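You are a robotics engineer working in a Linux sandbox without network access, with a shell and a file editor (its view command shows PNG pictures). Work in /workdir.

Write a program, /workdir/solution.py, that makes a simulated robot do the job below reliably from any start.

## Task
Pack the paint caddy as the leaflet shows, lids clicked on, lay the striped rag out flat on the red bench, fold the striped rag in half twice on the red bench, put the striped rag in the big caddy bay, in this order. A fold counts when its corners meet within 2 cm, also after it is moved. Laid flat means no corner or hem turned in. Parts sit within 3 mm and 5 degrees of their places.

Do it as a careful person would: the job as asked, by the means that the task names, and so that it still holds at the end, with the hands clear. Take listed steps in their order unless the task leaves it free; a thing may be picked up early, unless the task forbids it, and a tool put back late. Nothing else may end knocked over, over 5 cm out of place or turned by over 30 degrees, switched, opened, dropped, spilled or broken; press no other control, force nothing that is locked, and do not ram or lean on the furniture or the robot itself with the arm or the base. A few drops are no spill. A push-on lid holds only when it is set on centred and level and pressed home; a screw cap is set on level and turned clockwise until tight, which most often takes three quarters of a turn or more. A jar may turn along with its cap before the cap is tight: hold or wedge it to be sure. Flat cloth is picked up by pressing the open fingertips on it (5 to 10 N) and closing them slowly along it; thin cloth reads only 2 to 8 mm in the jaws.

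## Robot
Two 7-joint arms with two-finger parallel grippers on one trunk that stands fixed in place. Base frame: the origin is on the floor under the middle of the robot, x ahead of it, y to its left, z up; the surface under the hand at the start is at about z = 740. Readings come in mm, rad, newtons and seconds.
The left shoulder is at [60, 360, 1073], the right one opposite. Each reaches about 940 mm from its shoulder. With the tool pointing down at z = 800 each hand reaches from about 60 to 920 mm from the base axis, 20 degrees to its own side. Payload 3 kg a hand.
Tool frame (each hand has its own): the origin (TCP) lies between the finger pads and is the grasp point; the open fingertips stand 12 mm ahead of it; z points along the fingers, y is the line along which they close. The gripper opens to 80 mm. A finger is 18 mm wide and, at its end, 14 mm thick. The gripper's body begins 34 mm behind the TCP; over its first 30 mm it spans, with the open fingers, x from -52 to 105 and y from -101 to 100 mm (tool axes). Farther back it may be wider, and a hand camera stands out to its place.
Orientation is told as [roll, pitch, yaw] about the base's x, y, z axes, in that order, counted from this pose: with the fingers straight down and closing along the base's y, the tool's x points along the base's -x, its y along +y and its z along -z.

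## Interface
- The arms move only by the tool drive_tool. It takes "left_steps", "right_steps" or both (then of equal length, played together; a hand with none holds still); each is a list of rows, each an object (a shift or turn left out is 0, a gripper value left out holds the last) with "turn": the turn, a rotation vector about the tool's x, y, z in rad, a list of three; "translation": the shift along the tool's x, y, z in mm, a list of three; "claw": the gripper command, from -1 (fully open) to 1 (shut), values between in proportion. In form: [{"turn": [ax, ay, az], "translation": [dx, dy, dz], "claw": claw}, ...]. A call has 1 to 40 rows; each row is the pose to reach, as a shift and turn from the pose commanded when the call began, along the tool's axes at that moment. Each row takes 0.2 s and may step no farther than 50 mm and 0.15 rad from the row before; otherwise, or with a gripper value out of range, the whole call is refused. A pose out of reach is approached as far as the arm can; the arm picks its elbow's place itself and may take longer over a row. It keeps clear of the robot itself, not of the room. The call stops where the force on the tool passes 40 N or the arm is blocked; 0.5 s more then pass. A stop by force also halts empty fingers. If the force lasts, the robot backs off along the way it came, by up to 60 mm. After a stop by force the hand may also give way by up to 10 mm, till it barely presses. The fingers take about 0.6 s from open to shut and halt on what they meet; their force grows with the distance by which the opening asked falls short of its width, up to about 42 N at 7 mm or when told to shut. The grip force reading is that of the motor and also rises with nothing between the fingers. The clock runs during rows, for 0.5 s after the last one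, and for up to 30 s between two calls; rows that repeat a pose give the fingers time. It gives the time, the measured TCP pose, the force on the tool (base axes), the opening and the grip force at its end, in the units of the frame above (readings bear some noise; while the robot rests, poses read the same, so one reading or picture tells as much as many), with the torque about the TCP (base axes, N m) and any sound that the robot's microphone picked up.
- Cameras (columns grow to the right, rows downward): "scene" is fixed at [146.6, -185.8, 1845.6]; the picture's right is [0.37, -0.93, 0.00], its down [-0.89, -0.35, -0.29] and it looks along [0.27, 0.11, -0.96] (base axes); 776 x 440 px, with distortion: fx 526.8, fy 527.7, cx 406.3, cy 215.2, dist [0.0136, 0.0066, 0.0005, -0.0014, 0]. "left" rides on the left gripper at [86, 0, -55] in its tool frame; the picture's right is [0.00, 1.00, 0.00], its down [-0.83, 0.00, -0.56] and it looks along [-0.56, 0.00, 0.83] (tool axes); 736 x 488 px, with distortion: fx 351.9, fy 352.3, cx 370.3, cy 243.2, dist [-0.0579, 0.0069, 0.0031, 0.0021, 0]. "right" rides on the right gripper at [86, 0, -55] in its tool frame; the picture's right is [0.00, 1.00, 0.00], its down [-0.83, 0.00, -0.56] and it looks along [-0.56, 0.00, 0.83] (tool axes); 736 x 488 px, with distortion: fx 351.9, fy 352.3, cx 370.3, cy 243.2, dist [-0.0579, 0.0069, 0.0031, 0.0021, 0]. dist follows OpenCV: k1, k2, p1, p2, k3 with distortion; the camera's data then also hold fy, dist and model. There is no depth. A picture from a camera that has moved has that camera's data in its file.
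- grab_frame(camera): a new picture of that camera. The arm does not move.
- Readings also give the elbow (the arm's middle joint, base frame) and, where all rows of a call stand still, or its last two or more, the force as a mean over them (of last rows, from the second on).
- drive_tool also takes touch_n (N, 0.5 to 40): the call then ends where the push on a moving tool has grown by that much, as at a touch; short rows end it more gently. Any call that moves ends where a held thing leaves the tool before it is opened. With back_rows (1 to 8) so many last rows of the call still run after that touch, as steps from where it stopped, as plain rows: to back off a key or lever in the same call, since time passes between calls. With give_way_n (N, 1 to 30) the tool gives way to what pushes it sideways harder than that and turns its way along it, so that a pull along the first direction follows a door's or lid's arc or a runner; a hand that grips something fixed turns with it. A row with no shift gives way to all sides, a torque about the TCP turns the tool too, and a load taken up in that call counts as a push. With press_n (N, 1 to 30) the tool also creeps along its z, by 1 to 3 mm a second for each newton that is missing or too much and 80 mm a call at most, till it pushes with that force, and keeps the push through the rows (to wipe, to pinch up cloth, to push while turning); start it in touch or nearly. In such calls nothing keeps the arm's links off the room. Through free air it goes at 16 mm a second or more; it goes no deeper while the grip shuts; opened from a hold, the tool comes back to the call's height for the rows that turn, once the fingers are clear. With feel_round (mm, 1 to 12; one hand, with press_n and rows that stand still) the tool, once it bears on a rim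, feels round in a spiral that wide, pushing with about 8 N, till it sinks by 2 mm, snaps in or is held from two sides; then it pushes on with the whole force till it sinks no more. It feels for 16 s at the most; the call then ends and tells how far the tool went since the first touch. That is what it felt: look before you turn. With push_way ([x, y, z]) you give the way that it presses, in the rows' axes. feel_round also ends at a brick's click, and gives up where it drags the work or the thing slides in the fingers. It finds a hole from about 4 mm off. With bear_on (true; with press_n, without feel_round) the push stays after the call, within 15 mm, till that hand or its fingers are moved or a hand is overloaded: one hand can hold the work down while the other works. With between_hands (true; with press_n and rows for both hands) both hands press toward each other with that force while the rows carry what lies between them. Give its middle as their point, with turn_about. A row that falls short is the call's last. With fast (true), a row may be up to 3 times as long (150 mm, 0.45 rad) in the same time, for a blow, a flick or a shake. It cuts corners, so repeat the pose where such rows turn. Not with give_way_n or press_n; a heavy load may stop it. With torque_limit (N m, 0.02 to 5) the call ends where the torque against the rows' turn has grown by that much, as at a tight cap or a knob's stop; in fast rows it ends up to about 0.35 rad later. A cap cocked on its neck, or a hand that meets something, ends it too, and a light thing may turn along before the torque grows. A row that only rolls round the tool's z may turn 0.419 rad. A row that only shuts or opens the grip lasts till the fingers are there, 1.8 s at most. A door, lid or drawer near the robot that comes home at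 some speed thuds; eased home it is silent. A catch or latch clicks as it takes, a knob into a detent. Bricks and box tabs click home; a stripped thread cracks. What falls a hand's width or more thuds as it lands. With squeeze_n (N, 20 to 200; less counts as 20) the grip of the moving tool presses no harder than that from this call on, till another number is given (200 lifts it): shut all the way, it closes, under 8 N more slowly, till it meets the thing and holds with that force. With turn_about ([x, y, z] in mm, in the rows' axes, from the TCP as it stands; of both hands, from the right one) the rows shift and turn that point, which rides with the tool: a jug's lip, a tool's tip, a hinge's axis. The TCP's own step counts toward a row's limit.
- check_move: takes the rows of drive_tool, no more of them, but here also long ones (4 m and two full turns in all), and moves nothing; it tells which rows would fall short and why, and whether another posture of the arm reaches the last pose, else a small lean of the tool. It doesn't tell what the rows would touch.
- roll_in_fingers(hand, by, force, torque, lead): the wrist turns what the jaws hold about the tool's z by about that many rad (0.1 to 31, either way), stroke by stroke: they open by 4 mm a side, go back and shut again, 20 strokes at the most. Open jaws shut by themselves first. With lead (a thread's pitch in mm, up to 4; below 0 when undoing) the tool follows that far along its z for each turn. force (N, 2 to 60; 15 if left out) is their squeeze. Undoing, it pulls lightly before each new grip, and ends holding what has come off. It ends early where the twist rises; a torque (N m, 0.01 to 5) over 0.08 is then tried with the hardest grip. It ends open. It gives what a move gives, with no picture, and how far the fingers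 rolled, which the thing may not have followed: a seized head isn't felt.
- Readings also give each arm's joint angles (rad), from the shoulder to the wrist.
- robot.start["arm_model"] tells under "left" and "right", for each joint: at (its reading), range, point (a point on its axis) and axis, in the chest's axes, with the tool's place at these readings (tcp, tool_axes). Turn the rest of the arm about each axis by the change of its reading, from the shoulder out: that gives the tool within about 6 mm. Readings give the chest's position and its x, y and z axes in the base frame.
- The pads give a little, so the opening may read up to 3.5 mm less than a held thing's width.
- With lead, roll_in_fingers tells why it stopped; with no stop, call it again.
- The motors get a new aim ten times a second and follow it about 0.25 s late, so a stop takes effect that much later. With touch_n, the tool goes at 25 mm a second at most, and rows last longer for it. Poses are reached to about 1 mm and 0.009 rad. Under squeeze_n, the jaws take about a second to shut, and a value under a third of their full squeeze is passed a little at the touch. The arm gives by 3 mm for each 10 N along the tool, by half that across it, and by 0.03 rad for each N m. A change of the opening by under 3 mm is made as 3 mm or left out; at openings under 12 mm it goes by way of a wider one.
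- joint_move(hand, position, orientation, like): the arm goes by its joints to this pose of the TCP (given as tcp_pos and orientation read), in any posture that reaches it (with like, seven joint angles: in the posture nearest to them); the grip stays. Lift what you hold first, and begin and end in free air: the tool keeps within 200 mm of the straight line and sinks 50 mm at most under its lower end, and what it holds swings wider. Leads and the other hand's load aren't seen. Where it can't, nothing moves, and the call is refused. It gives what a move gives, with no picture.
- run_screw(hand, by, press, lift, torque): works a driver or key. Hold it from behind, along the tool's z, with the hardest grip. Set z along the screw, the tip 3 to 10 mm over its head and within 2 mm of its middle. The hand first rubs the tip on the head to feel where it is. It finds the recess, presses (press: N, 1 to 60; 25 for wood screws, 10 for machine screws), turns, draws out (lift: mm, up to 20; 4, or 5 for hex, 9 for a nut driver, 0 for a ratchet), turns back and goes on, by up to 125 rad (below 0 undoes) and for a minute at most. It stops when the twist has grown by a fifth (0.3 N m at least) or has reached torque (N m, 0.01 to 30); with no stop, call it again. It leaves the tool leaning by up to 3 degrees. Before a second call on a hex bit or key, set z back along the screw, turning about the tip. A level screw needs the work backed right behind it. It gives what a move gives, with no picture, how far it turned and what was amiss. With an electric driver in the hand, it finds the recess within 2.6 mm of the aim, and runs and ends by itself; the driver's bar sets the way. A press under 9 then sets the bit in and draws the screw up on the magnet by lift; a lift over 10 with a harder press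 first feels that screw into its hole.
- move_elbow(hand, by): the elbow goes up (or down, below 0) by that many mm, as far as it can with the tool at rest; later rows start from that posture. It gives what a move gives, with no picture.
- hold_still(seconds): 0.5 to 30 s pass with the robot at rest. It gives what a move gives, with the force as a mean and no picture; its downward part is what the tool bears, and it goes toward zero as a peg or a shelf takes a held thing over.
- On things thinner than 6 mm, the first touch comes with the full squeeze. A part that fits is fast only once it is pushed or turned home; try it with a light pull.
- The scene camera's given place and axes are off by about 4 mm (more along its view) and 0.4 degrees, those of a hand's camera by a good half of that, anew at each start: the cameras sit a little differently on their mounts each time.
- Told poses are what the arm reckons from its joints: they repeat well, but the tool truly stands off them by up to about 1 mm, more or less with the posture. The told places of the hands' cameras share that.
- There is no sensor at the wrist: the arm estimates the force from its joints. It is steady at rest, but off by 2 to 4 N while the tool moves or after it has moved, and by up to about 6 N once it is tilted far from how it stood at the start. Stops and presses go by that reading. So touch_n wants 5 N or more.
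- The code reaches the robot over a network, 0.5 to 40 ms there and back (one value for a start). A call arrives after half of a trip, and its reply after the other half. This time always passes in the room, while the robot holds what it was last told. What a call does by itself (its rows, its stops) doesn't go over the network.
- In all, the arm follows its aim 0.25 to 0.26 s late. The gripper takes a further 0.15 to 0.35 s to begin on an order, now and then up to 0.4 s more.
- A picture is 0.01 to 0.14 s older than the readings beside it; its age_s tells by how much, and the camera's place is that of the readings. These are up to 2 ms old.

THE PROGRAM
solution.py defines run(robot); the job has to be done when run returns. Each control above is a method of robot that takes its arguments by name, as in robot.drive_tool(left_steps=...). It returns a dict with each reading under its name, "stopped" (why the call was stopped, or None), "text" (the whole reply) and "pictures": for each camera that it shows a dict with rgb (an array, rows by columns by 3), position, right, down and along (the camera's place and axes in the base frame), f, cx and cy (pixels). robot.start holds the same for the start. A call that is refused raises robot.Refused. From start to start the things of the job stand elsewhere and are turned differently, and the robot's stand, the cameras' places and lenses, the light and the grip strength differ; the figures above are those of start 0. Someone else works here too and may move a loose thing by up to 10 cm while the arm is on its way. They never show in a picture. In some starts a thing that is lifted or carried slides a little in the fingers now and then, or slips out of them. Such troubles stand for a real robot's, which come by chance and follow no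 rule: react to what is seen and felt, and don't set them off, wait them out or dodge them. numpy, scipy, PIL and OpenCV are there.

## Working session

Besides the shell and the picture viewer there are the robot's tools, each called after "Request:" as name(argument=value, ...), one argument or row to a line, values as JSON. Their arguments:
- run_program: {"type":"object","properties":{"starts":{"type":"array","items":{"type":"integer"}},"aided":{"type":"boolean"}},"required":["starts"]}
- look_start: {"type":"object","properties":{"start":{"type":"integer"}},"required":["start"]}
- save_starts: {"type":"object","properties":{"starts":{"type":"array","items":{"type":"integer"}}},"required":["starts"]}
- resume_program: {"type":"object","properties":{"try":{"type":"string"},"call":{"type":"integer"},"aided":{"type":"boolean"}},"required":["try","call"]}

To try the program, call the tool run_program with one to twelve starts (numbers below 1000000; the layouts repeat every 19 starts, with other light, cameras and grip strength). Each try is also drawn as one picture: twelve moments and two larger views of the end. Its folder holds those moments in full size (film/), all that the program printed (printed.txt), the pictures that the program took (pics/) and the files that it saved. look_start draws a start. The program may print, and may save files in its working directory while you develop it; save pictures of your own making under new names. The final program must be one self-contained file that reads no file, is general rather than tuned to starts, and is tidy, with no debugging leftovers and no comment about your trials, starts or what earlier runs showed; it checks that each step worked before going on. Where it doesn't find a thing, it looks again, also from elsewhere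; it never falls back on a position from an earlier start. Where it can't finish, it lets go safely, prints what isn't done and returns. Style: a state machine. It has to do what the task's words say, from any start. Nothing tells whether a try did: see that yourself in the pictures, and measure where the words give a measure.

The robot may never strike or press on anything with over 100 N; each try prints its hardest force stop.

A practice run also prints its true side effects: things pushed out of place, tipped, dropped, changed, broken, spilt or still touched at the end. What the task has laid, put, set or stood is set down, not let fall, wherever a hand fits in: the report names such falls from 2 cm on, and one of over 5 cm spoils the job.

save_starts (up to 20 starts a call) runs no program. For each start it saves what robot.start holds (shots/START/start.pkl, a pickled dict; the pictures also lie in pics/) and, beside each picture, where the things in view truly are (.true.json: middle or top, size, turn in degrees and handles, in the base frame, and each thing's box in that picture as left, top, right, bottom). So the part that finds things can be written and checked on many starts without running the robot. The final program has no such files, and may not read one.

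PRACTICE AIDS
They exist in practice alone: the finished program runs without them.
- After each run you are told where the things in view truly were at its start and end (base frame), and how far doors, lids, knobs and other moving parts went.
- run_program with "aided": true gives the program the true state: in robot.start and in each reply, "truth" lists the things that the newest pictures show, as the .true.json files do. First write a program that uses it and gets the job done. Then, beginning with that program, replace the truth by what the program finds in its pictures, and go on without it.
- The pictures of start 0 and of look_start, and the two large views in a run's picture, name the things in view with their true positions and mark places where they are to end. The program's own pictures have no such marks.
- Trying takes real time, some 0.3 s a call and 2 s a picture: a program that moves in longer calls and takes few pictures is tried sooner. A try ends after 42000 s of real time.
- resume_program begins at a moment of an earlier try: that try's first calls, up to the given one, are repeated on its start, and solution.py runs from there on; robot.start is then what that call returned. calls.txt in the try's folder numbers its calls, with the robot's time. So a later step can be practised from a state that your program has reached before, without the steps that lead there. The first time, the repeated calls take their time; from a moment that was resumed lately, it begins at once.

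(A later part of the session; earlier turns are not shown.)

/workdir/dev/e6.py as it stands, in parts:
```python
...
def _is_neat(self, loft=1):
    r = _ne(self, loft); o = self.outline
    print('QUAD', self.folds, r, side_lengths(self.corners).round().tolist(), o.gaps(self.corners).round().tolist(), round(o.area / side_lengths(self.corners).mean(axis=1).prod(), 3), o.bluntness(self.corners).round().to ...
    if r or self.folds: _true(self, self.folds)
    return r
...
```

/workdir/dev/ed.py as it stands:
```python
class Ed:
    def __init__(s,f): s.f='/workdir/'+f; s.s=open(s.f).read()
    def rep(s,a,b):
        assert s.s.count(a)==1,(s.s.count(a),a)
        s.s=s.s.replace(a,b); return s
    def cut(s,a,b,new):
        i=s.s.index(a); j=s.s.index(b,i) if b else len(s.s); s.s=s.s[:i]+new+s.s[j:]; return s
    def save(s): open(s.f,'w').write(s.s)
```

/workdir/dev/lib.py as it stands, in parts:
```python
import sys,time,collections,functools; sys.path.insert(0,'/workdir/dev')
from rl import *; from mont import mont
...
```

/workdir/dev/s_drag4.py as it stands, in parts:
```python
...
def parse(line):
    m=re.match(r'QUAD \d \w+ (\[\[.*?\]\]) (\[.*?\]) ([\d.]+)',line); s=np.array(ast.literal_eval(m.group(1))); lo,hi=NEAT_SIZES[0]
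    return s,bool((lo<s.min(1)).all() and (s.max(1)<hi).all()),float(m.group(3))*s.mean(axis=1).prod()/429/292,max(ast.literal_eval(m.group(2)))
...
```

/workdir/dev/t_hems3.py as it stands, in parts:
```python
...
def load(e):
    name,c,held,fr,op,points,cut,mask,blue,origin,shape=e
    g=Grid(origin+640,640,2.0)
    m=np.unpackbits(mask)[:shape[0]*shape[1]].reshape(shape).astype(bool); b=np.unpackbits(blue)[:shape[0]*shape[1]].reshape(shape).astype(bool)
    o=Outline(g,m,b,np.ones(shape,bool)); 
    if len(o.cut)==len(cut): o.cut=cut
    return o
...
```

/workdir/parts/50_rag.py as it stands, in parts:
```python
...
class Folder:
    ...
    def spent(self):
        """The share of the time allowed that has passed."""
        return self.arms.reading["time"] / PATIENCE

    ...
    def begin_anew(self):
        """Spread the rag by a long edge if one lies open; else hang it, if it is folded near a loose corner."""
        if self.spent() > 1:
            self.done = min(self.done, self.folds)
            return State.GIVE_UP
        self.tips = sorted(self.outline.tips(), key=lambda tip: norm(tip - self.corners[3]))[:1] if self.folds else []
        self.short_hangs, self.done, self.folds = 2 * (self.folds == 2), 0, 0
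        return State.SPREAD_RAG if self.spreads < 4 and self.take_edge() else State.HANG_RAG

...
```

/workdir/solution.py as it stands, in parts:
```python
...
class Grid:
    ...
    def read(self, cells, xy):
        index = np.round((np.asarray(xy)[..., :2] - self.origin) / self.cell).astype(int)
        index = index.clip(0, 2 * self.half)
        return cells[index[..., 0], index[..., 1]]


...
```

```bash
cd /workdir && python3 - <<'EOF'
import sys; sys.path.insert(0, '/workdir/dev')
from ed import Ed
Ed('parts/50_rag.py').rep("            self.done = min(self.done, self.folds)\n", "").save()
Ed('dev/e6.py').rep(", 'lifts', self.lifts)", ")").save()
EOF
cat parts/*.py > solution.py && python3 - <<'EOF'
import ast, builtins, symtable, re, sys
src = open('/workdir/solution.py').read()
ns = {}
exec(compile(src, 'solution.py', 'exec'), ns)
def walk(t):
    for s in t.get_symbols():
        if s.is_global() and s.is_referenced() and s.get_name() not in ns and not hasattr(builtins, s.get_name()):
            print('undefined', s.get_name(), 'in', t.get_name())
    for c in t.get_children(): walk(c)
walk(symtable.symtable(src, 'solution.py', 'exec'))
tree = ast.parse(src)
for cls in [n for n in tree.body if isinstance(n, ast.ClassDef)]:
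    have = {n.name for n in cls.body if isinstance(n, ast.FunctionDef)}
    for n in ast.walk(cls):
        if isinstance(n, ast.Attribute) and isinstance(n.value, ast.Name) and n.value.id == 'self' and isinstance(n.ctx, ast.Store): have.add(n.attr)
    for n in ast.walk(cls):
        if isinstance(n, ast.Attribute) and isinstance(n.value, ast.Name) and n.value.id == 'self' and n.attr not in have: print('no attr', cls.name, n.attr)
names = [n.name for n in ast.walk(tree) if isinstance(n, (ast.FunctionDef, ast.ClassDef))] + [k for k in ns if k.isupper()]
for n in set(names):
    if len(re.findall(r'\b' + n + r'\b', src)) < 2 and not n.startswith('__'): print('unused', n)
print(max(map(len, src.splitlines())), len(src.splitlines()))
import pickle, glob
st = pickle.load(open(sorted(glob.glob('/workdir/shots/*/start.pkl'))[0], 'rb'))
class R:
    start = st
    class Refused(Exception): pass
site = ns['Workplace'](R()); f = ns['Folder'](site); S = ns['State']
def bad(): raise ValueError('x')
print(ns['run_states'](site, {S.SURVEY: bad, S.RECOVER: lambda: S.DONE}, S.SURVEY), f.spent())
EOF
diff dev/50_rag_063.py.txt parts/50_rag.py; grep -n "open(\|truth\|pickle\|dev" solution.py
```

```text
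undefined hand in top
undefined x in top
undefined y in top
undefined z in top
undefined side in top
undefined paint in top
undefined gap in top
undefined xy in top
undefined kind in top
undefined share in top
132 2613
    0 s: SURVEY
Setback: x
    0 s: RECOVER
State.DONE 0.0
21c21,23
< NEAT_MISFIT, MOST_LIFTS = 17.8, 170
---
> NEAT_MISFIT, MOST_MISFIT = 17.8, 20.0
> # Seconds after which the rag is not begun anew.
> PATIENCE = 9000.0
105c107
<         self.hangs = self.short_hangs = self.misses = self.spreads = self.slides = self.lifts = 0
---
>         self.hangs = self.short_hangs = self.misses = self.spreads = self.slides = 0
240c242
<         grips, self.lifts = self.grips(frame), self.lifts + 1
---
>         grips = self.grips(frame)
275c277,278
<         if not spread(max(slack, 0) + 42, speed=10, touch_n=5):
---
>         stopped = spread(max(slack, 0) + 42, speed=10, touch_n=5)
>         if not stopped and abs((arms.force("left") - arms.force("right")) @ unit(before)) < 6:
295a299,302
>     def spent(self):
>         """The share of the time allowed that has passed."""
>         return self.arms.reading["time"] / PATIENCE
> 
319c326
<         if self.lifts > MOST_LIFTS:
---
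>         if self.spent() > 1:
326c333
<         """Whether the outline is the oblong that the folds made so far should give."""
---
>         """Whether the outline is the oblong that the folds made so far should give; less strictly as time runs out."""
332c339
<                 and (self.folds < 2 or self.misfit(loft) < NEAT_MISFIT + max(self.lifts - 0.7 * MOST_LIFTS, 0) / 6))
---
>                 and (self.folds < 2 or self.misfit(loft) < NEAT_MISFIT + 28 * max(self.spent() - 0.7, 0)))
421c428,432
<         arms.move(hand, at(arms.aim[hand][0], BENCH_Z + 40))
---
>         return self.lay_back()
> 
>     def lay_back(self):
>         """Lower the trailed rag and let it go, to hang it by its other end."""
>         self.arms.move("left", at(self.arms.aim["left"][0], BENCH_Z + 40))
423c434
<         return State.HANG_RAG
---
>         return State.HANG_RAG if self.spent() < 1 else State.GIVE_UP
434,436c445
<             arms.move("left", at(arms.aim["left"][0], BENCH_Z + 40))
<             self.let_go(JAW)
<             return State.HANG_RAG
---
>             return self.lay_back()
554c563
<         self.folds, self.lifts, self.yaw = folds + 1, self.lifts + 1, lane[2] if folds else handy(lane[2] + math.pi / 2)
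---
>         self.folds, self.yaw = folds + 1, lane[2] if folds else handy(lane[2] + math.pi / 2)
689,690c698
<             if neat and room > -6:
<                 self.done = 4
---
>             if neat and room > -6 and self.misfit(loft=0) < MOST_MISFIT:
692c700
<             if self.lifts > MOST_LIFTS:
---
>             if (neat and room > -6) or self.spent() > 1:
```

```bash
cd /workdir && ls runs | wc -l && du -sh runs/* | sort -h | tail -5 && ls data | head -100 | tr '\n' ' '; free -g; nproc
```

```text
208
227M	runs/061_start193
236M	runs/041_start141
242M	runs/034_start96
257M	runs/041_start148
260M	runs/034_start120
034_start104 034_start114 034_start117 034_start119 034_start120 034_start122 034_start125 034_start127 034_start130 034_start78 034_start91 034_start96 041_start133 041_start135 041_start137 041_start139 041_start140 041_start141 041_start143 041_start145 041_start146 041_start148 041_start150 041_start151 042_start153 042_start155 042_start156 042_start157 042_start158 042_start160 042_start162 042_start163 042_start165 042_start167 042_start168 042_start169 059_start171 059_start172 059_start173 059_start174 059_start176 059_start178 059_start180 059_start182 059_start183 059_start185 059_start187 059_start189 061_start190 061_start191 061_start193 061_start194 061_start196 061_start198 061_start200 061_start202 061_start203 061_start205 061_start207 061_start208 062_start211 062_start213 062_start214 062_start216 062_start217 062_start218 062_start219 062_start220 062_start222 062_start223 062_start224 062_start225 063_start228 063_start229 063_start231 063_start234 063_start236 063_start237 063_start238 063_start239 063_start240 063_start241 063_start245 063_start255 corners.pkl cu034.pkl f2_034.pkl f2_041.pkl f2_042.pkl f2_059.pkl f2_all.pkl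 hems.pkl hems2.pkl hems3.pkl pre.pkl                total        used        free      shared  buff/cache   available
Mem:               3           0           2           0           0           3
Swap:              0           0           0
2
```

```bash
cd /workdir && cp solution.py dev/solution_065.py.txt
```

```text
(no output)
```

Request:
run_program(
  starts=[256,257,258,259,260,261,262,263,264,265,266,267],
)

```text
start 256: the program ran to its end; ended at 605 s after 367 calls; force stops 0; side effects: none; picture: runs/065_start256/film.png
truly, at the start (base frame, mm): green sample pot middle [479.0, 191.0, 771.0], turned -9.0 degrees; blue sample pot middle [604.0, 316.0, 771.0], turned -62.0 degrees; yellow sample pot middle [380.0, 408.0, 771.0], turned -61.0 degrees; orange sample pot middle [456.0, 80.0, 771.0], turned 76.0 degrees; sash brush middle [486.0, -114.0, 748.0], turned -90.0 degrees; green pot lid middle [582.0, 219.0, 747.0], turned -164.0 degrees; blue pot lid middle [461.0, -21.0, 747.0], turned -41.0 degrees; yellow pot lid middle [524.0, 443.0, 747.0], turned -158.0 degrees; orange pot lid middle [459.0, 313.0, 747.0], turned 36.0 degrees; striped rag middle [631.0, 46.0, 756.0], its own corners [[511.0, 56.0, 741.0], [593.0, 109.0, 742.0], [786.0, 87.0, 741.0], [678.0, -31.0, 777.0]], 23% lying open; red bench top [670.0, -75.0, 740.0], turned -90.0 degrees; big caddy bay top [515.0, -281.0, 746.0], turned -90.0 degrees; paint caddy middle [515.0, -350.0, 758.0], turned -90.0 degrees; leaflet middle [778.0, -428.0, 873.0], turned -91.0 degrees
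truly, at the end (base frame, mm): green sample pot middle [413.0, -425.0, 777.0], turned -10.0 degrees; blue sample pot middle [482.0, -425.0, 777.0], turned -62.0 degrees; yellow sample pot middle [550.0, -426.0, 777.0], turned -60.0 degrees; orange sample pot middle [618.0, -426.0, 777.0], turned 76.0 degrees; sash brush middle [517.0, -489.0, 768.0], turned -89.0 degrees; green pot lid middle [413.0, -425.0, 806.0], turned -176.0 degrees; blue pot lid middle [482.0, -425.0, 806.0], turned -53.0 degrees; yellow pot lid middle [550.0, -426.0, 806.0], turned -170.0 degrees; orange pot lid middle [618.0, -426.0, 806.0], turned 24.0 degrees; striped rag middle [514.0, -286.0, 750.0], its own corners [[611.0, -211.0, 761.0], [617.0, -215.0, 747.0], [618.0, -214.0, 749.0], [608.0, -208.0, 755.0]], 26% lying open; red bench top [670.0, -75.0, 740.0], turned -90.0 degrees; big caddy bay top [515.0, -282.0, 746.0], turned -90.0 degrees; paint caddy middle [515.0, -351.0, 758.0], turned -90.0 degrees; leaflet middle [778.0, -428.0, 873.0], turned -91.0 degrees
    0 s: SURVEY
   28 s: CHOOSE
   28 s: PICK
   39 s: SEAT_POT
   48 s: CHOOSE
   48 s: PICK
   56 s: SEAT_POT
   65 s: CHOOSE
   65 s: PICK
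   73 s: SET_DOWN
   81 s: PICK
   89 s: SEAT_POT
   98 s: CHOOSE
   98 s: PICK
  107 s: SET_DOWN
  116 s: PICK
  123 s: SEAT_POT
  133 s: CHOOSE
  133 s: PICK
  139 s: FIT_LID
  153 s: CHOOSE
  153 s: PICK
  160 s: FIT_LID
  170 s: CHOOSE
  170 s: PICK
  176 s: SET_DOWN
  185 s: PICK
  193 s: FIT_LID
  204 s: CHOOSE
  204 s: PICK
  210 s: SET_DOWN
  219 s: PICK
  228 s: FIT_LID
  238 s: CHOOSE
  238 s: PICK
  244 s: LAY_BRUSH
  251 s: TRIM_BRUSH
  261 s: CHOOSE
  261 s: CHECK_CADDY
  262 s: READ_RAG
  269 s: HANG_RAG
  296 s: SPAN_RAG
  325 s: READ_RAG
  341 s: SPREAD_RAG
  377 s: READ_RAG
  383 s: SMOOTH_RAG
  412 s: READ_RAG
  417 s: FOLD_ONCE
  461 s: READ_RAG
  470 s: FOLD_TWICE
  530 s: READ_RAG
  535 s: UNCURL_RAG
  554 s: READ_RAG
  558 s: STOW_RAG
  558 s: TURN_RAG
  569 s: READ_RAG
  572 s: STOW_RAG
  604 s: CHECK_BAY
Done: the caddy is packed, and the rag lies folded in its big bay.

start 257: the program ran to its end; ended at 2086 s after 1005 calls; force stops 0; side effects: none; picture: runs/065_start257/film.png
truly, at the start (base frame, mm): green sample pot middle [347.0, 362.0, 771.0], turned -130.0 degrees; blue sample pot middle [376.0, 481.0, 771.0], turned 117.0 degrees; yellow sample pot middle [636.0, 238.0, 771.0], turned 118.0 degrees; orange sample pot middle [482.0, 472.0, 771.0], turned 11.0 degrees; sash brush middle [406.0, -22.0, 748.0], turned 115.0 degrees; green pot lid middle [337.0, 269.0, 747.0], turned -8.0 degrees; blue pot lid middle [379.0, 97.0, 747.0], turned 55.0 degrees; yellow pot lid middle [503.0, 225.0, 747.0], turned 122.0 degrees; orange pot lid middle [356.0, 186.0, 747.0], turned -83.0 degrees; striped rag middle [581.0, 96.0, 756.0], its own corners [[461.0, 106.0, 741.0], [542.0, 159.0, 742.0], [736.0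, 137.0, 741.0], [628.0, 19.0, 777.0]], 23% lying open; red bench top [620.0, -25.0, 740.0], turned -90.0 degrees; big caddy bay top [465.0, -231.0, 746.0], turned -90.0 degrees; paint caddy middle [465.0, -300.0, 758.0], turned -90.0 degrees; leaflet middle [755.0, -344.0, 873.0], turned -90.0 degrees
truly, at the end (base frame, mm): green sample pot middle [363.0, -374.0, 777.0], turned -130.0 degrees; blue sample pot middle [431.0, -373.0, 777.0], turned 117.0 degrees; yellow sample pot middle [498.0, -374.0, 777.0], turned 118.0 degrees; orange sample pot middle [568.0, -374.0, 777.0], turned 11.0 degrees; sash brush middle [465.0, -438.0, 768.0], turned -89.0 degrees; green pot lid middle [363.0, -374.0, 806.0], turned 71.0 degrees; blue pot lid middle [431.0, -373.0, 806.0], turned 78.0 degrees; yellow pot lid middle [498.0, -374.0, 806.0], turned 178.0 degrees; orange pot lid middle [568.0, -374.0, 806.0], turned -82.0 degrees; striped rag middle [468.0, -232.0, 750.0], its own corners [[568.0, -162.0, 747.0], [567.0, -170.0, 771.0], [570.0, -158.0, 755.0], [570.0, -160.0, 749.0]], 26% lying open; red bench top [620.0, -25.0, 740.0], turned -90.0 degrees; big caddy bay top [465.0, -230.0, 746.0], turned -90.0 degrees; paint caddy middle [465.0, -299.0, 758.0], turned -90.0 degrees; leaflet middle [755.0, -344.0, 873.0], turned -90.0 degrees
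    0 s: SURVEY
   29 s: CHOOSE
   29 s: PICK
   38 s: SET_DOWN
   47 s: PICK
   56 s: SEAT_POT
   69 s: CHOOSE
   69 s: PICK
   77 s: SET_DOWN
   86 s: PICK
   95 s: SEAT_POT
  103 s: CHOOSE
  103 s: PICK
  110 s: SET_DOWN
  119 s: PICK
  128 s: SEAT_POT
  136 s: CHOOSE
  136 s: PICK
  143 s: SET_DOWN
  153 s: PICK
  162 s: SEAT_POT
  172 s: CHOOSE
  172 s: PICK
  178 s: SET_DOWN
  187 s: PICK
  195 s: FIT_LID
  203 s: CHOOSE
  203 s: PICK
  210 s: FIT_LID
  218 s: CHOOSE
  218 s: PICK
  225 s: FIT_LID
  237 s: CHOOSE
  237 s: PICK
  244 s: FIT_LID
  261 s: CHOOSE
  261 s: PICK
  272 s: LAY_BRUSH
  283 s: TRIM_BRUSH
  300 s: CHOOSE
  300 s: CHECK_CADDY
  301 s: READ_RAG
  307 s: HANG_RAG
  336 s: SPAN_RAG
  360 s: READ_RAG
  375 s: SPREAD_RAG
  412 s: READ_RAG
  427 s: SPREAD_RAG
  461 s: READ_RAG
  476 s: SPREAD_RAG
  514 s: READ_RAG
  530 s: SPREAD_RAG
  567 s: READ_RAG
  571 s: SMOOTH_RAG
  598 s: READ_RAG
  601 s: FOLD_ONCE
  645 s: READ_RAG
  653 s: FOLD_TWICE
  692 s: READ_RAG
  696 s: UNCURL_RAG
  714 s: READ_RAG
  717 s: STOW_RAG
  717 s: TURN_RAG
  728 s: READ_RAG
  731 s: HANG_RAG
  755 s: SPAN_RAG
  785 s: READ_RAG
  800 s: SPREAD_RAG
  835 s: READ_RAG
  839 s: SMOOTH_RAG
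  866 s: READ_RAG
  869 s: FOLD_ONCE
  912 s: READ_RAG
  921 s: FOLD_TWICE
  960 s: READ_RAG
  963 s: UNCURL_RAG
  980 s: READ_RAG
  983 s: HANG_RAG
 1013 s: SPAN_RAG
 1048 s: READ_RAG
 1068 s: SPREAD_RAG
 1104 s: READ_RAG
 1107 s: SMOOTH_RAG
 1135 s: READ_RAG
 1148 s: SPREAD_RAG
 1182 s: READ_RAG
 1185 s: SMOOTH_RAG
 1213 s: READ_RAG
 1216 s: FOLD_ONCE
 1258 s: READ_RAG
 1267 s: HANG_RAG
 1300 s: HANG_RAG
 1336 s: HANG_RAG
 1378 s: HANG_RAG
 1413 s: HANG_RAG
 1448 s: SPAN_RAG
 1472 s: READ_RAG
 1491 s: SPREAD_RAG
 1531 s: READ_RAG
 1534 s: SMOOTH_RAG
 1562 s: READ_RAG
 1564 s: FOLD_ONCE
 1612 s: READ_RAG
 1620 s: HANG_RAG
 1658 s: HANG_RAG
 1695 s: HANG_RAG
 1731 s: HANG_RAG
 1767 s: HANG_RAG
 1804 s: SPAN_RAG
 1830 s: READ_RAG
 1851 s: SPREAD_RAG
 1889 s: READ_RAG
 1893 s: SMOOTH_RAG
 1921 s: READ_RAG
 1924 s: FOLD_ONCE
 1968 s: READ_RAG
 1976 s: FOLD_TWICE
 2016 s: READ_RAG
 2019 s: UNCURL_RAG
 2037 s: READ_RAG
 2040 s: STOW_RAG
 2040 s: TURN_RAG
 2052 s: READ_RAG
 2055 s: STOW_RAG
 2084 s: CHECK_BAY
Done: the caddy is packed, and the rag lies folded in its big bay.

start 258: the program ran to its end; ended at 684 s after 427 calls; force stops 0; side effects: none; picture: runs/065_start258/film.png
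truly, at the start (base frame, mm): green sample pot middle [474.0, 282.0, 771.0], turned 70.0 degrees; blue sample pot middle [694.0, 164.0, 771.0], turned 98.0 degrees; yellow sample pot middle [354.0, 274.0, 771.0], turned 61.0 degrees; orange sample pot middle [591.0, 254.0, 771.0], turned -137.0 degrees; sash brush middle [383.0, -32.0, 748.0], turned 179.0 degrees; green pot lid middle [384.0, 176.0, 747.0], turned 130.0 degrees; blue pot lid middle [295.0, 27.0, 747.0], turned 126.0 degrees; yellow pot lid middle [479.0, 426.0, 747.0], turned 64.0 degrees; orange pot lid middle [539.0, -80.0, 747.0], turned -43.0 degrees; striped rag middle [581.0, 46.0, 756.0], its own corners [[461.0, 56.0, 741.0], [542.0, 109.0, 742.0], [736.0, 87.0, 741.0], [628.0, -31.0, 777.0]], 23% lying open; red bench top [620.0, -75.0, 740.0], turned -90.0 degrees; big caddy bay top [465.0, -281.0, 746.0], turned -90.0 degrees; paint caddy middle [465.0, -350.0, 758.0], turned -90.0 degrees; leaflet middle [806.0, -305.0, 873.0], turned -104.0 degrees
truly, at the end (base frame, mm): green sample pot middle [363.0, -425.0, 777.0], turned 65.0 degrees; blue sample pot middle [431.0, -423.0, 777.0], turned 104.0 degrees; yellow sample pot middle [500.0, -424.0, 777.0], turned 61.0 degrees; orange sample pot middle [568.0, -425.0, 777.0], turned -134.0 degrees; sash brush middle [464.0, -488.0, 768.0], turned -89.0 degrees; green pot lid middle [363.0, -425.0, 806.0], turned 130.0 degrees; blue pot lid middle [431.0, -423.0, 806.0], turned 126.0 degrees; yellow pot lid middle [500.0, -424.0, 806.0], turned 75.0 degrees; orange pot lid middle [568.0, -425.0, 806.0], turned -100.0 degrees; striped rag middle [467.0, -283.0, 750.0], its own corners [[567.0, -211.0, 752.0], [565.0, -206.0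, 755.0], [571.0, -209.0, 756.0], [564.0, -212.0, 750.0]], 26% lying open; red bench top [620.0, -75.0, 740.0], turned -90.0 degrees; big caddy bay top [465.0, -281.0, 746.0], turned -90.0 degrees; paint caddy middle [465.0, -350.0, 758.0], turned -90.0 degrees; leaflet middle [806.0, -305.0, 873.0], turned -104.0 degrees
    0 s: SURVEY
   29 s: CHOOSE
   29 s: PICK
   39 s: SET_DOWN
   48 s: PICK
   57 s: SEAT_POT
Setback: the move was stopped (stopped in row 8 (right hand): the held thing left the tool; the commanded pose is now the measured one)
   59 s: RECOVER
   60 s: SURVEY
   66 s: CHOOSE
   66 s: SEARCH
   86 s: PICK
   92 s: SEAT_POT
  100 s: CHOOSE
  100 s: PICK
  107 s: SET_DOWN
  117 s: PICK
  126 s: SEAT_POT
  134 s: CHOOSE
  134 s: PICK
  147 s: SET_DOWN
  156 s: PICK
  165 s: SEAT_POT
  174 s: CHOOSE
  174 s: PICK
  182 s: SET_DOWN
Setback: the move was stopped (stopped in row 5 (left hand): the held thing left the tool; the commanded pose is now the measured one)
  184 s: RECOVER
  185 s: SURVEY
  189 s: CHOOSE
  189 s: SEARCH
  205 s: PICK
  211 s: SET_DOWN
  220 s: PICK
  227 s: SEAT_POT
  238 s: CHOOSE
  238 s: PICK
  246 s: FIT_LID
  255 s: CHOOSE
  255 s: PICK
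  261 s: FIT_LID
  269 s: CHOOSE
  269 s: PICK
  276 s: FIT_LID
  286 s: CHOOSE
  286 s: PICK
  292 s: SET_DOWN
  301 s: PICK
  310 s: FIT_LID
  317 s: CHOOSE
  317 s: PICK
  325 s: SET_DOWN
  334 s: PICK
  342 s: LAY_BRUSH
  351 s: TRIM_BRUSH
  352 s: CHOOSE
  352 s: CHECK_CADDY
  354 s: READ_RAG
  360 s: HANG_RAG
  392 s: SPAN_RAG
  422 s: READ_RAG
  439 s: SPREAD_RAG
  481 s: READ_RAG
  486 s: SMOOTH_RAG
  517 s: READ_RAG
  522 s: FOLD_ONCE
  567 s: READ_RAG
  573 s: FOLD_TWICE
  613 s: READ_RAG
  616 s: UNCURL_RAG
  634 s: READ_RAG
  637 s: STOW_RAG
  637 s: TURN_RAG
  648 s: READ_RAG
  652 s: STOW_RAG
  682 s: CHECK_BAY
Done: the caddy is packed, and the rag lies folded in its big bay.

start 259: the program ran to its end; ended at 633 s after 386 calls; force stops 0; side effects: none; picture: runs/065_start259/film.png
truly, at the start (base frame, mm): green sample pot middle [500.0, 158.0, 771.0], turned -104.0 degrees; blue sample pot middle [618.0, 233.0, 771.0], turned 66.0 degrees; yellow sample pot middle [598.0, 116.0, 771.0], turned -61.0 degrees; orange sample pot middle [497.0, 266.0, 771.0], turned -168.0 degrees; sash brush middle [562.0, -145.0, 748.0], turned -86.0 degrees; green pot lid middle [463.0, 66.0, 747.0], turned -178.0 degrees; blue pot lid middle [382.0, -3.0, 747.0], turned -178.0 degrees; yellow pot lid middle [382.0, 168.0, 747.0], turned -109.0 degrees; orange pot lid middle [391.0, 294.0, 747.0], turned -88.0 degrees; striped rag middle [616.0, -42.0, 755.0], its own corners [[494.0, -19.0, 741.0], [579.0, 28.0, 741.0], [743.0, 23.0, 741.0], [742.0, -171.0, 741.0]], 29% lying open; red bench top [670.0, -125.0, 740.0], turned -90.0 degrees; big caddy bay top [515.0, -331.0, 746.0], turned -90.0 degrees; paint caddy middle [515.0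, -400.0, 758.0], turned -90.0 degrees; leaflet middle [852.0, -313.0, 873.0], turned -94.0 degrees
truly, at the end (base frame, mm): green sample pot middle [413.0, -475.0, 777.0], turned -104.0 degrees; blue sample pot middle [480.0, -473.0, 777.0], turned 65.0 degrees; yellow sample pot middle [550.0, -474.0, 777.0], turned -61.0 degrees; orange sample pot middle [619.0, -475.0, 777.0], turned -169.0 degrees; sash brush middle [516.0, -538.0, 768.0], turned -89.0 degrees; green pot lid middle [413.0, -475.0, 806.0], turned -156.0 degrees; blue pot lid middle [480.0, -473.0, 806.0], turned -179.0 degrees; yellow pot lid middle [550.0, -474.0, 806.0], turned -109.0 degrees; orange pot lid middle [619.0, -475.0, 806.0], turned -88.0 degrees; striped rag middle [518.0, -329.0, 750.0], its own corners [[623.0, -263.0, 764.0], [616.0, -261.0, 747.0], [620.0, -258.0, 748.0], [623.0, -256.0, 755.0]], 26% lying open; red bench top [670.0, -125.0, 740.0], turned -90.0 degrees; big caddy bay top [515.0, -330.0, 746.0], turned -90.0 degrees; paint caddy middle [515.0, -399.0, 758.0], turned -90.0 degrees; leaflet middle [852.0, -313.0, 873.0], turned -94.0 degrees
    0 s: SURVEY
   28 s: CHOOSE
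   28 s: PICK
   41 s: SEAT_POT
   51 s: CHOOSE
   51 s: PICK
   61 s: SEAT_POT
   71 s: CHOOSE
   71 s: PICK
   79 s: SET_DOWN
Setback: the orange pot did not come to rest on the bench
   85 s: RECOVER
   86 s: SET_DOWN
   93 s: PICK
  102 s: SEAT_POT
  112 s: CHOOSE
  112 s: PICK
  119 s: SET_DOWN
Setback: the blue pot did not come to rest on the bench
  125 s: RECOVER
  126 s: SET_DOWN
  133 s: PICK
  143 s: SEAT_POT
  152 s: CHOOSE
  152 s: PICK
  158 s: FIT_LID
  173 s: CHOOSE
  173 s: PICK
  180 s: FIT_LID
  189 s: CHOOSE
  189 s: PICK
  197 s: FIT_LID
  209 s: CHOOSE
  209 s: PICK
  220 s: SET_DOWN
  227 s: PICK
  235 s: FIT_LID
  249 s: CHOOSE
  249 s: SEARCH
  267 s: PICK
  273 s: LAY_BRUSH
  280 s: TRIM_BRUSH
  289 s: CHOOSE
  289 s: CHECK_CADDY
  291 s: READ_RAG
  299 s: HANG_RAG
  326 s: SPAN_RAG
  363 s: READ_RAG
  379 s: SPREAD_RAG
  415 s: READ_RAG
  422 s: SMOOTH_RAG
  452 s: READ_RAG
  456 s: FOLD_ONCE
  503 s: READ_RAG
  511 s: FOLD_TWICE
  551 s: READ_RAG
  555 s: UNCURL_RAG
  573 s: READ_RAG
  577 s: STOW_RAG
  577 s: TURN_RAG
  588 s: READ_RAG
  591 s: STOW_RAG
  621 s: CHECK_BAY
  623 s: CENTRE_RAG
  631 s: CHECK_BAY
Done: the caddy is packed, and the rag lies folded in its big bay.

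start 260: the program ran to its end; ended at 1603 s after 794 calls; force stops 0; side effects: none; picture: runs/065_start260/film.png
truly, at the start (base frame, mm): green sample pot middle [774.0, 391.0, 771.0], turned 17.0 degrees; blue sample pot middle [520.0, 525.0, 771.0], turned 135.0 degrees; yellow sample pot middle [657.0, 419.0, 771.0], turned -12.0 degrees; orange sample pot middle [699.0, 304.0, 771.0], turned 152.0 degrees; sash brush middle [584.0, 47.0, 748.0], turned -76.0 degrees; green pot lid middle [552.0, 334.0, 747.0], turned -31.0 degrees; blue pot lid middle [496.0, 207.0, 747.0], turned 54.0 degrees; yellow pot lid middle [434.0, 363.0, 747.0], turned 84.0 degrees; orange pot lid middle [407.0, 240.0, 747.0], turned -81.0 degrees; striped rag middle [669.0, 177.0, 761.0], its own corners [[555.0, 180.0, 741.0], [632.0, 237.0, 741.0], [817.0, 233.0, 741.0], [674.0, 68.0, 755.0]], 24% lying open; red bench top [720.0, 75.0, 740.0], turned -90.0 degrees; big caddy bay top [565.0, -131.0, 746.0], turned -90.0 degrees; paint caddy middle [565.0, -200.0, 758.0], turned -90.0 degrees; leaflet middle [878.0, -270.0, 873.0], turned -73.0 degrees
truly, at the end (base frame, mm): green sample pot middle [464.0, -272.0, 777.0], turned 16.0 degrees; blue sample pot middle [530.0, -272.0, 777.0], turned 136.0 degrees; yellow sample pot middle [599.0, -273.0, 777.0], turned -12.0 degrees; orange sample pot middle [668.0, -272.0, 777.0], turned 151.0 degrees; sash brush middle [565.0, -336.0, 768.0], turned -90.0 degrees; green pot lid middle [464.0, -272.0, 806.0], turned -43.0 degrees; blue pot lid middle [530.0, -272.0, 806.0], turned 55.0 degrees; yellow pot lid middle [599.0, -273.0, 806.0], turned 83.0 degrees; orange pot lid middle [668.0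, -272.0, 806.0], turned -81.0 degrees; striped rag middle [565.0, -132.0, 751.0], its own corners [[668.0, -65.0, 747.0], [662.0, -63.0, 766.0], [666.0, -54.0, 754.0], [668.0, -65.0, 753.0]], 26% lying open; red bench top [720.0, 75.0, 740.0], turned -90.0 degrees; big caddy bay top [565.0, -129.0, 746.0], turned -90.0 degrees; paint caddy middle [565.0, -198.0, 758.0], turned -90.0 degrees; leaflet middle [878.0, -270.0, 873.0], turned -73.0 degrees
    0 s: SURVEY
   27 s: CHOOSE
   27 s: PICK
   37 s: SET_DOWN
   45 s: PICK
   55 s: SEAT_POT
   64 s: CHOOSE
   64 s: PICK
   73 s: SET_DOWN
   82 s: PICK
   90 s: SEAT_POT
   99 s: CHOOSE
   99 s: PICK
  107 s: SET_DOWN
  116 s: PICK
  123 s: SEAT_POT
  132 s: CHOOSE
  132 s: PICK
  141 s: SET_DOWN
  150 s: PICK
  158 s: SEAT_POT
  167 s: CHOOSE
  167 s: PICK
  174 s: FIT_LID
  186 s: CHOOSE
  186 s: PICK
  193 s: FIT_LID
  202 s: CHOOSE
  202 s: PICK
  208 s: SET_DOWN
  216 s: PICK
  225 s: FIT_LID
  233 s: CHOOSE
  233 s: PICK
  241 s: SET_DOWN
  249 s: PICK
  256 s: FIT_LID
  265 s: CHOOSE
  265 s: PICK
  273 s: LAY_BRUSH
  280 s: TRIM_BRUSH
  290 s: CHOOSE
  290 s: CHECK_CADDY
  291 s: READ_RAG
  297 s: HANG_RAG
  333 s: SPAN_RAG
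  363 s: READ_RAG
  378 s: HANG_RAG
  410 s: SPAN_RAG
Setback: the move was stopped (stopped in row 3 (right hand): the held thing left the tool; the commanded pose is now the measured one)
  431 s: RECOVER
  448 s: READ_RAG
  457 s: HANG_RAG
  494 s: SPAN_RAG
  520 s: READ_RAG
  538 s: SPREAD_RAG
  573 s: READ_RAG
  582 s: SMOOTH_RAG
  610 s: READ_RAG
  628 s: SPREAD_RAG
  670 s: READ_RAG
  675 s: SMOOTH_RAG
  703 s: READ_RAG
  719 s: SPREAD_RAG
  758 s: READ_RAG
  761 s: SMOOTH_RAG
  790 s: READ_RAG
  795 s: FOLD_ONCE
  842 s: READ_RAG
  851 s: HANG_RAG
  887 s: SPAN_RAG
  915 s: READ_RAG
  943 s: SPREAD_RAG
  985 s: READ_RAG
  988 s: SMOOTH_RAG
 1018 s: READ_RAG
 1021 s: FOLD_ONCE
 1069 s: READ_RAG
 1078 s: FOLD_TWICE
 1117 s: READ_RAG
 1126 s: UNCURL_RAG
 1143 s: READ_RAG
 1152 s: HANG_RAG
 1189 s: HANG_RAG
Setback: the rag is not in the left hand
 1205 s: RECOVER
 1209 s: READ_RAG
 1219 s: HANG_RAG
 1248 s: SPAN_RAG
 1276 s: READ_RAG
 1280 s: HANG_RAG
 1308 s: SPAN_RAG
 1336 s: READ_RAG
 1353 s: SPREAD_RAG
 1388 s: READ_RAG
 1392 s: SMOOTH_RAG
 1420 s: READ_RAG
 1422 s: FOLD_ONCE
 1469 s: READ_RAG
 1477 s: FOLD_TWICE
 1519 s: READ_RAG
 1528 s: UNCURL_RAG
 1546 s: READ_RAG
 1554 s: STOW_RAG
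 1554 s: TURN_RAG
 1566 s: READ_RAG
 1569 s: STOW_RAG
 1601 s: CHECK_BAY
Done: the caddy is packed, and the rag lies folded in its big bay.

start 261: the program ran to its end; ended at 1541 s after 823 calls; force stops 0; side effects: none; picture: runs/065_start261/film.png
truly, at the start (base frame, mm): green sample pot middle [766.0, 357.0, 771.0], turned 48.0 degrees; blue sample pot middle [401.0, 142.0, 771.0], turned 3.0 degrees; yellow sample pot middle [485.0, 227.0, 771.0], turned -152.0 degrees; orange sample pot middle [407.0, 424.0, 771.0], turned -97.0 degrees; sash brush middle [474.0, -41.0, 748.0], turned -179.0 degrees; green pot lid middle [392.0, 244.0, 747.0], turned -120.0 degrees; blue pot lid middle [655.0, 274.0, 747.0], turned 152.0 degrees; yellow pot lid middle [625.0, 414.0, 747.0], turned 149.0 degrees; orange pot lid middle [403.0, -79.0, 747.0], turned -96.0 degrees; striped rag middle [631.0, 46.0, 756.0], its own corners [[511.0, 56.0, 741.0], [593.0, 109.0, 742.0], [786.0, 87.0, 741.0], [678.0, -31.0, 777.0]], 23% lying open; red bench top [670.0, -75.0, 740.0], turned -90.0 degrees; big caddy bay top [515.0, -281.0, 746.0], turned -90.0 degrees; paint caddy middle [515.0, -350.0, 758.0], turned -90.0 degrees; leaflet middle [840.0, -385.0, 873.0], turned -98.0 degrees
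truly, at the end (base frame, mm): green sample pot middle [411.0, -424.0, 777.0], turned 48.0 degrees; blue sample pot middle [479.0, -423.0, 777.0], turned 8.0 degrees; yellow sample pot middle [548.0, -424.0, 777.0], turned -153.0 degrees; orange sample pot middle [615.0, -425.0, 777.0], turned -102.0 degrees; sash brush middle [511.0, -487.0, 768.0], turned -90.0 degrees; green pot lid middle [411.0, -424.0, 806.0], turned -126.0 degrees; blue pot lid middle [479.0, -423.0, 806.0], turned 119.0 degrees; yellow pot lid middle [548.0, -424.0, 806.0], turned 150.0 degrees; orange pot lid middle [615.0, -425.0, 806.0], turned -100.0 degrees; striped rag middle [516.0, -278.0, 750.0], its own corners [[623.0, -220.0, 753.0], [618.0, -207.0, 748.0], [615.0, -203.0, 748.0], [616.0, -204.0, 750.0]], 26% lying open; red bench top [670.0, -75.0, 740.0], turned -90.0 degrees; big caddy bay top [513.0, -280.0, 746.0], turned -90.0 degrees; paint caddy middle [513.0, -349.0, 758.0], turned -90.0 degrees; leaflet middle [840.0, -385.0, 873.0], turned -98.0 degrees
    0 s: SURVEY
   27 s: CHOOSE
   27 s: PICK
   38 s: SEAT_POT
   48 s: CHOOSE
   48 s: PICK
   56 s: SEAT_POT
   65 s: CHOOSE
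   65 s: PICK
   73 s: SET_DOWN
   82 s: PICK
   91 s: SEAT_POT
  100 s: CHOOSE
  100 s: PICK
  108 s: SET_DOWN
  117 s: PICK
  126 s: SEAT_POT
  134 s: CHOOSE
  134 s: PICK
  140 s: FIT_LID
  151 s: CHOOSE
  151 s: PICK
  159 s: FIT_LID
  177 s: CHOOSE
  177 s: PICK
  184 s: SET_DOWN
  193 s: PICK
  201 s: FIT_LID
Setback: the blue lid does not click on
  238 s: RECOVER
  239 s: SET_DOWN
  247 s: PICK
  252 s: FIT_LID
  259 s: CHOOSE
  259 s: PICK
  266 s: SET_DOWN
  275 s: PICK
  283 s: FIT_LID
  294 s: CHOOSE
  294 s: PICK
  302 s: SET_DOWN
Setback: the move was stopped (stopped in row 9 (left hand): the held thing left the tool; the commanded pose is now the measured one)
  305 s: RECOVER
  306 s: SURVEY
  312 s: CHOOSE
  312 s: SEARCH
  327 s: PICK
  335 s: LAY_BRUSH
  343 s: TRIM_BRUSH
  352 s: CHOOSE
  352 s: CHECK_CADDY
  354 s: READ_RAG
  360 s: HANG_RAG
  395 s: HANG_RAG
Setback: the move was stopped (stopped in row 4 (left hand): the held thing left the tool; the commanded pose is now the measured one)
  415 s: RECOVER
  417 s: READ_RAG
  428 s: HANG_RAG
  462 s: SPAN_RAG
  495 s: READ_RAG
  514 s: SPREAD_RAG
  550 s: READ_RAG
  567 s: SPREAD_RAG
  601 s: READ_RAG
  607 s: SMOOTH_RAG
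  635 s: READ_RAG
  639 s: FOLD_ONCE
  684 s: READ_RAG
  689 s: FOLD_TWICE
  728 s: READ_RAG
  732 s: UNCURL_RAG
  750 s: READ_RAG
  754 s: HANG_RAG
  782 s: SPAN_RAG
  808 s: READ_RAG
  824 s: SPREAD_RAG
  869 s: READ_RAG
  885 s: SPREAD_RAG
  925 s: READ_RAG
  929 s: SMOOTH_RAG
  958 s: READ_RAG
  960 s: FOLD_ONCE
 1006 s: READ_RAG
 1014 s: FOLD_TWICE
 1055 s: READ_RAG
 1059 s: UNCURL_RAG
 1078 s: READ_RAG
 1082 s: HANG_RAG
 1119 s: HANG_RAG
 1152 s: SPAN_RAG
 1178 s: READ_RAG
 1194 s: SPREAD_RAG
 1236 s: READ_RAG
 1239 s: SMOOTH_RAG
 1267 s: READ_RAG
 1281 s: SPREAD_RAG
 1317 s: READ_RAG
 1321 s: SMOOTH_RAG
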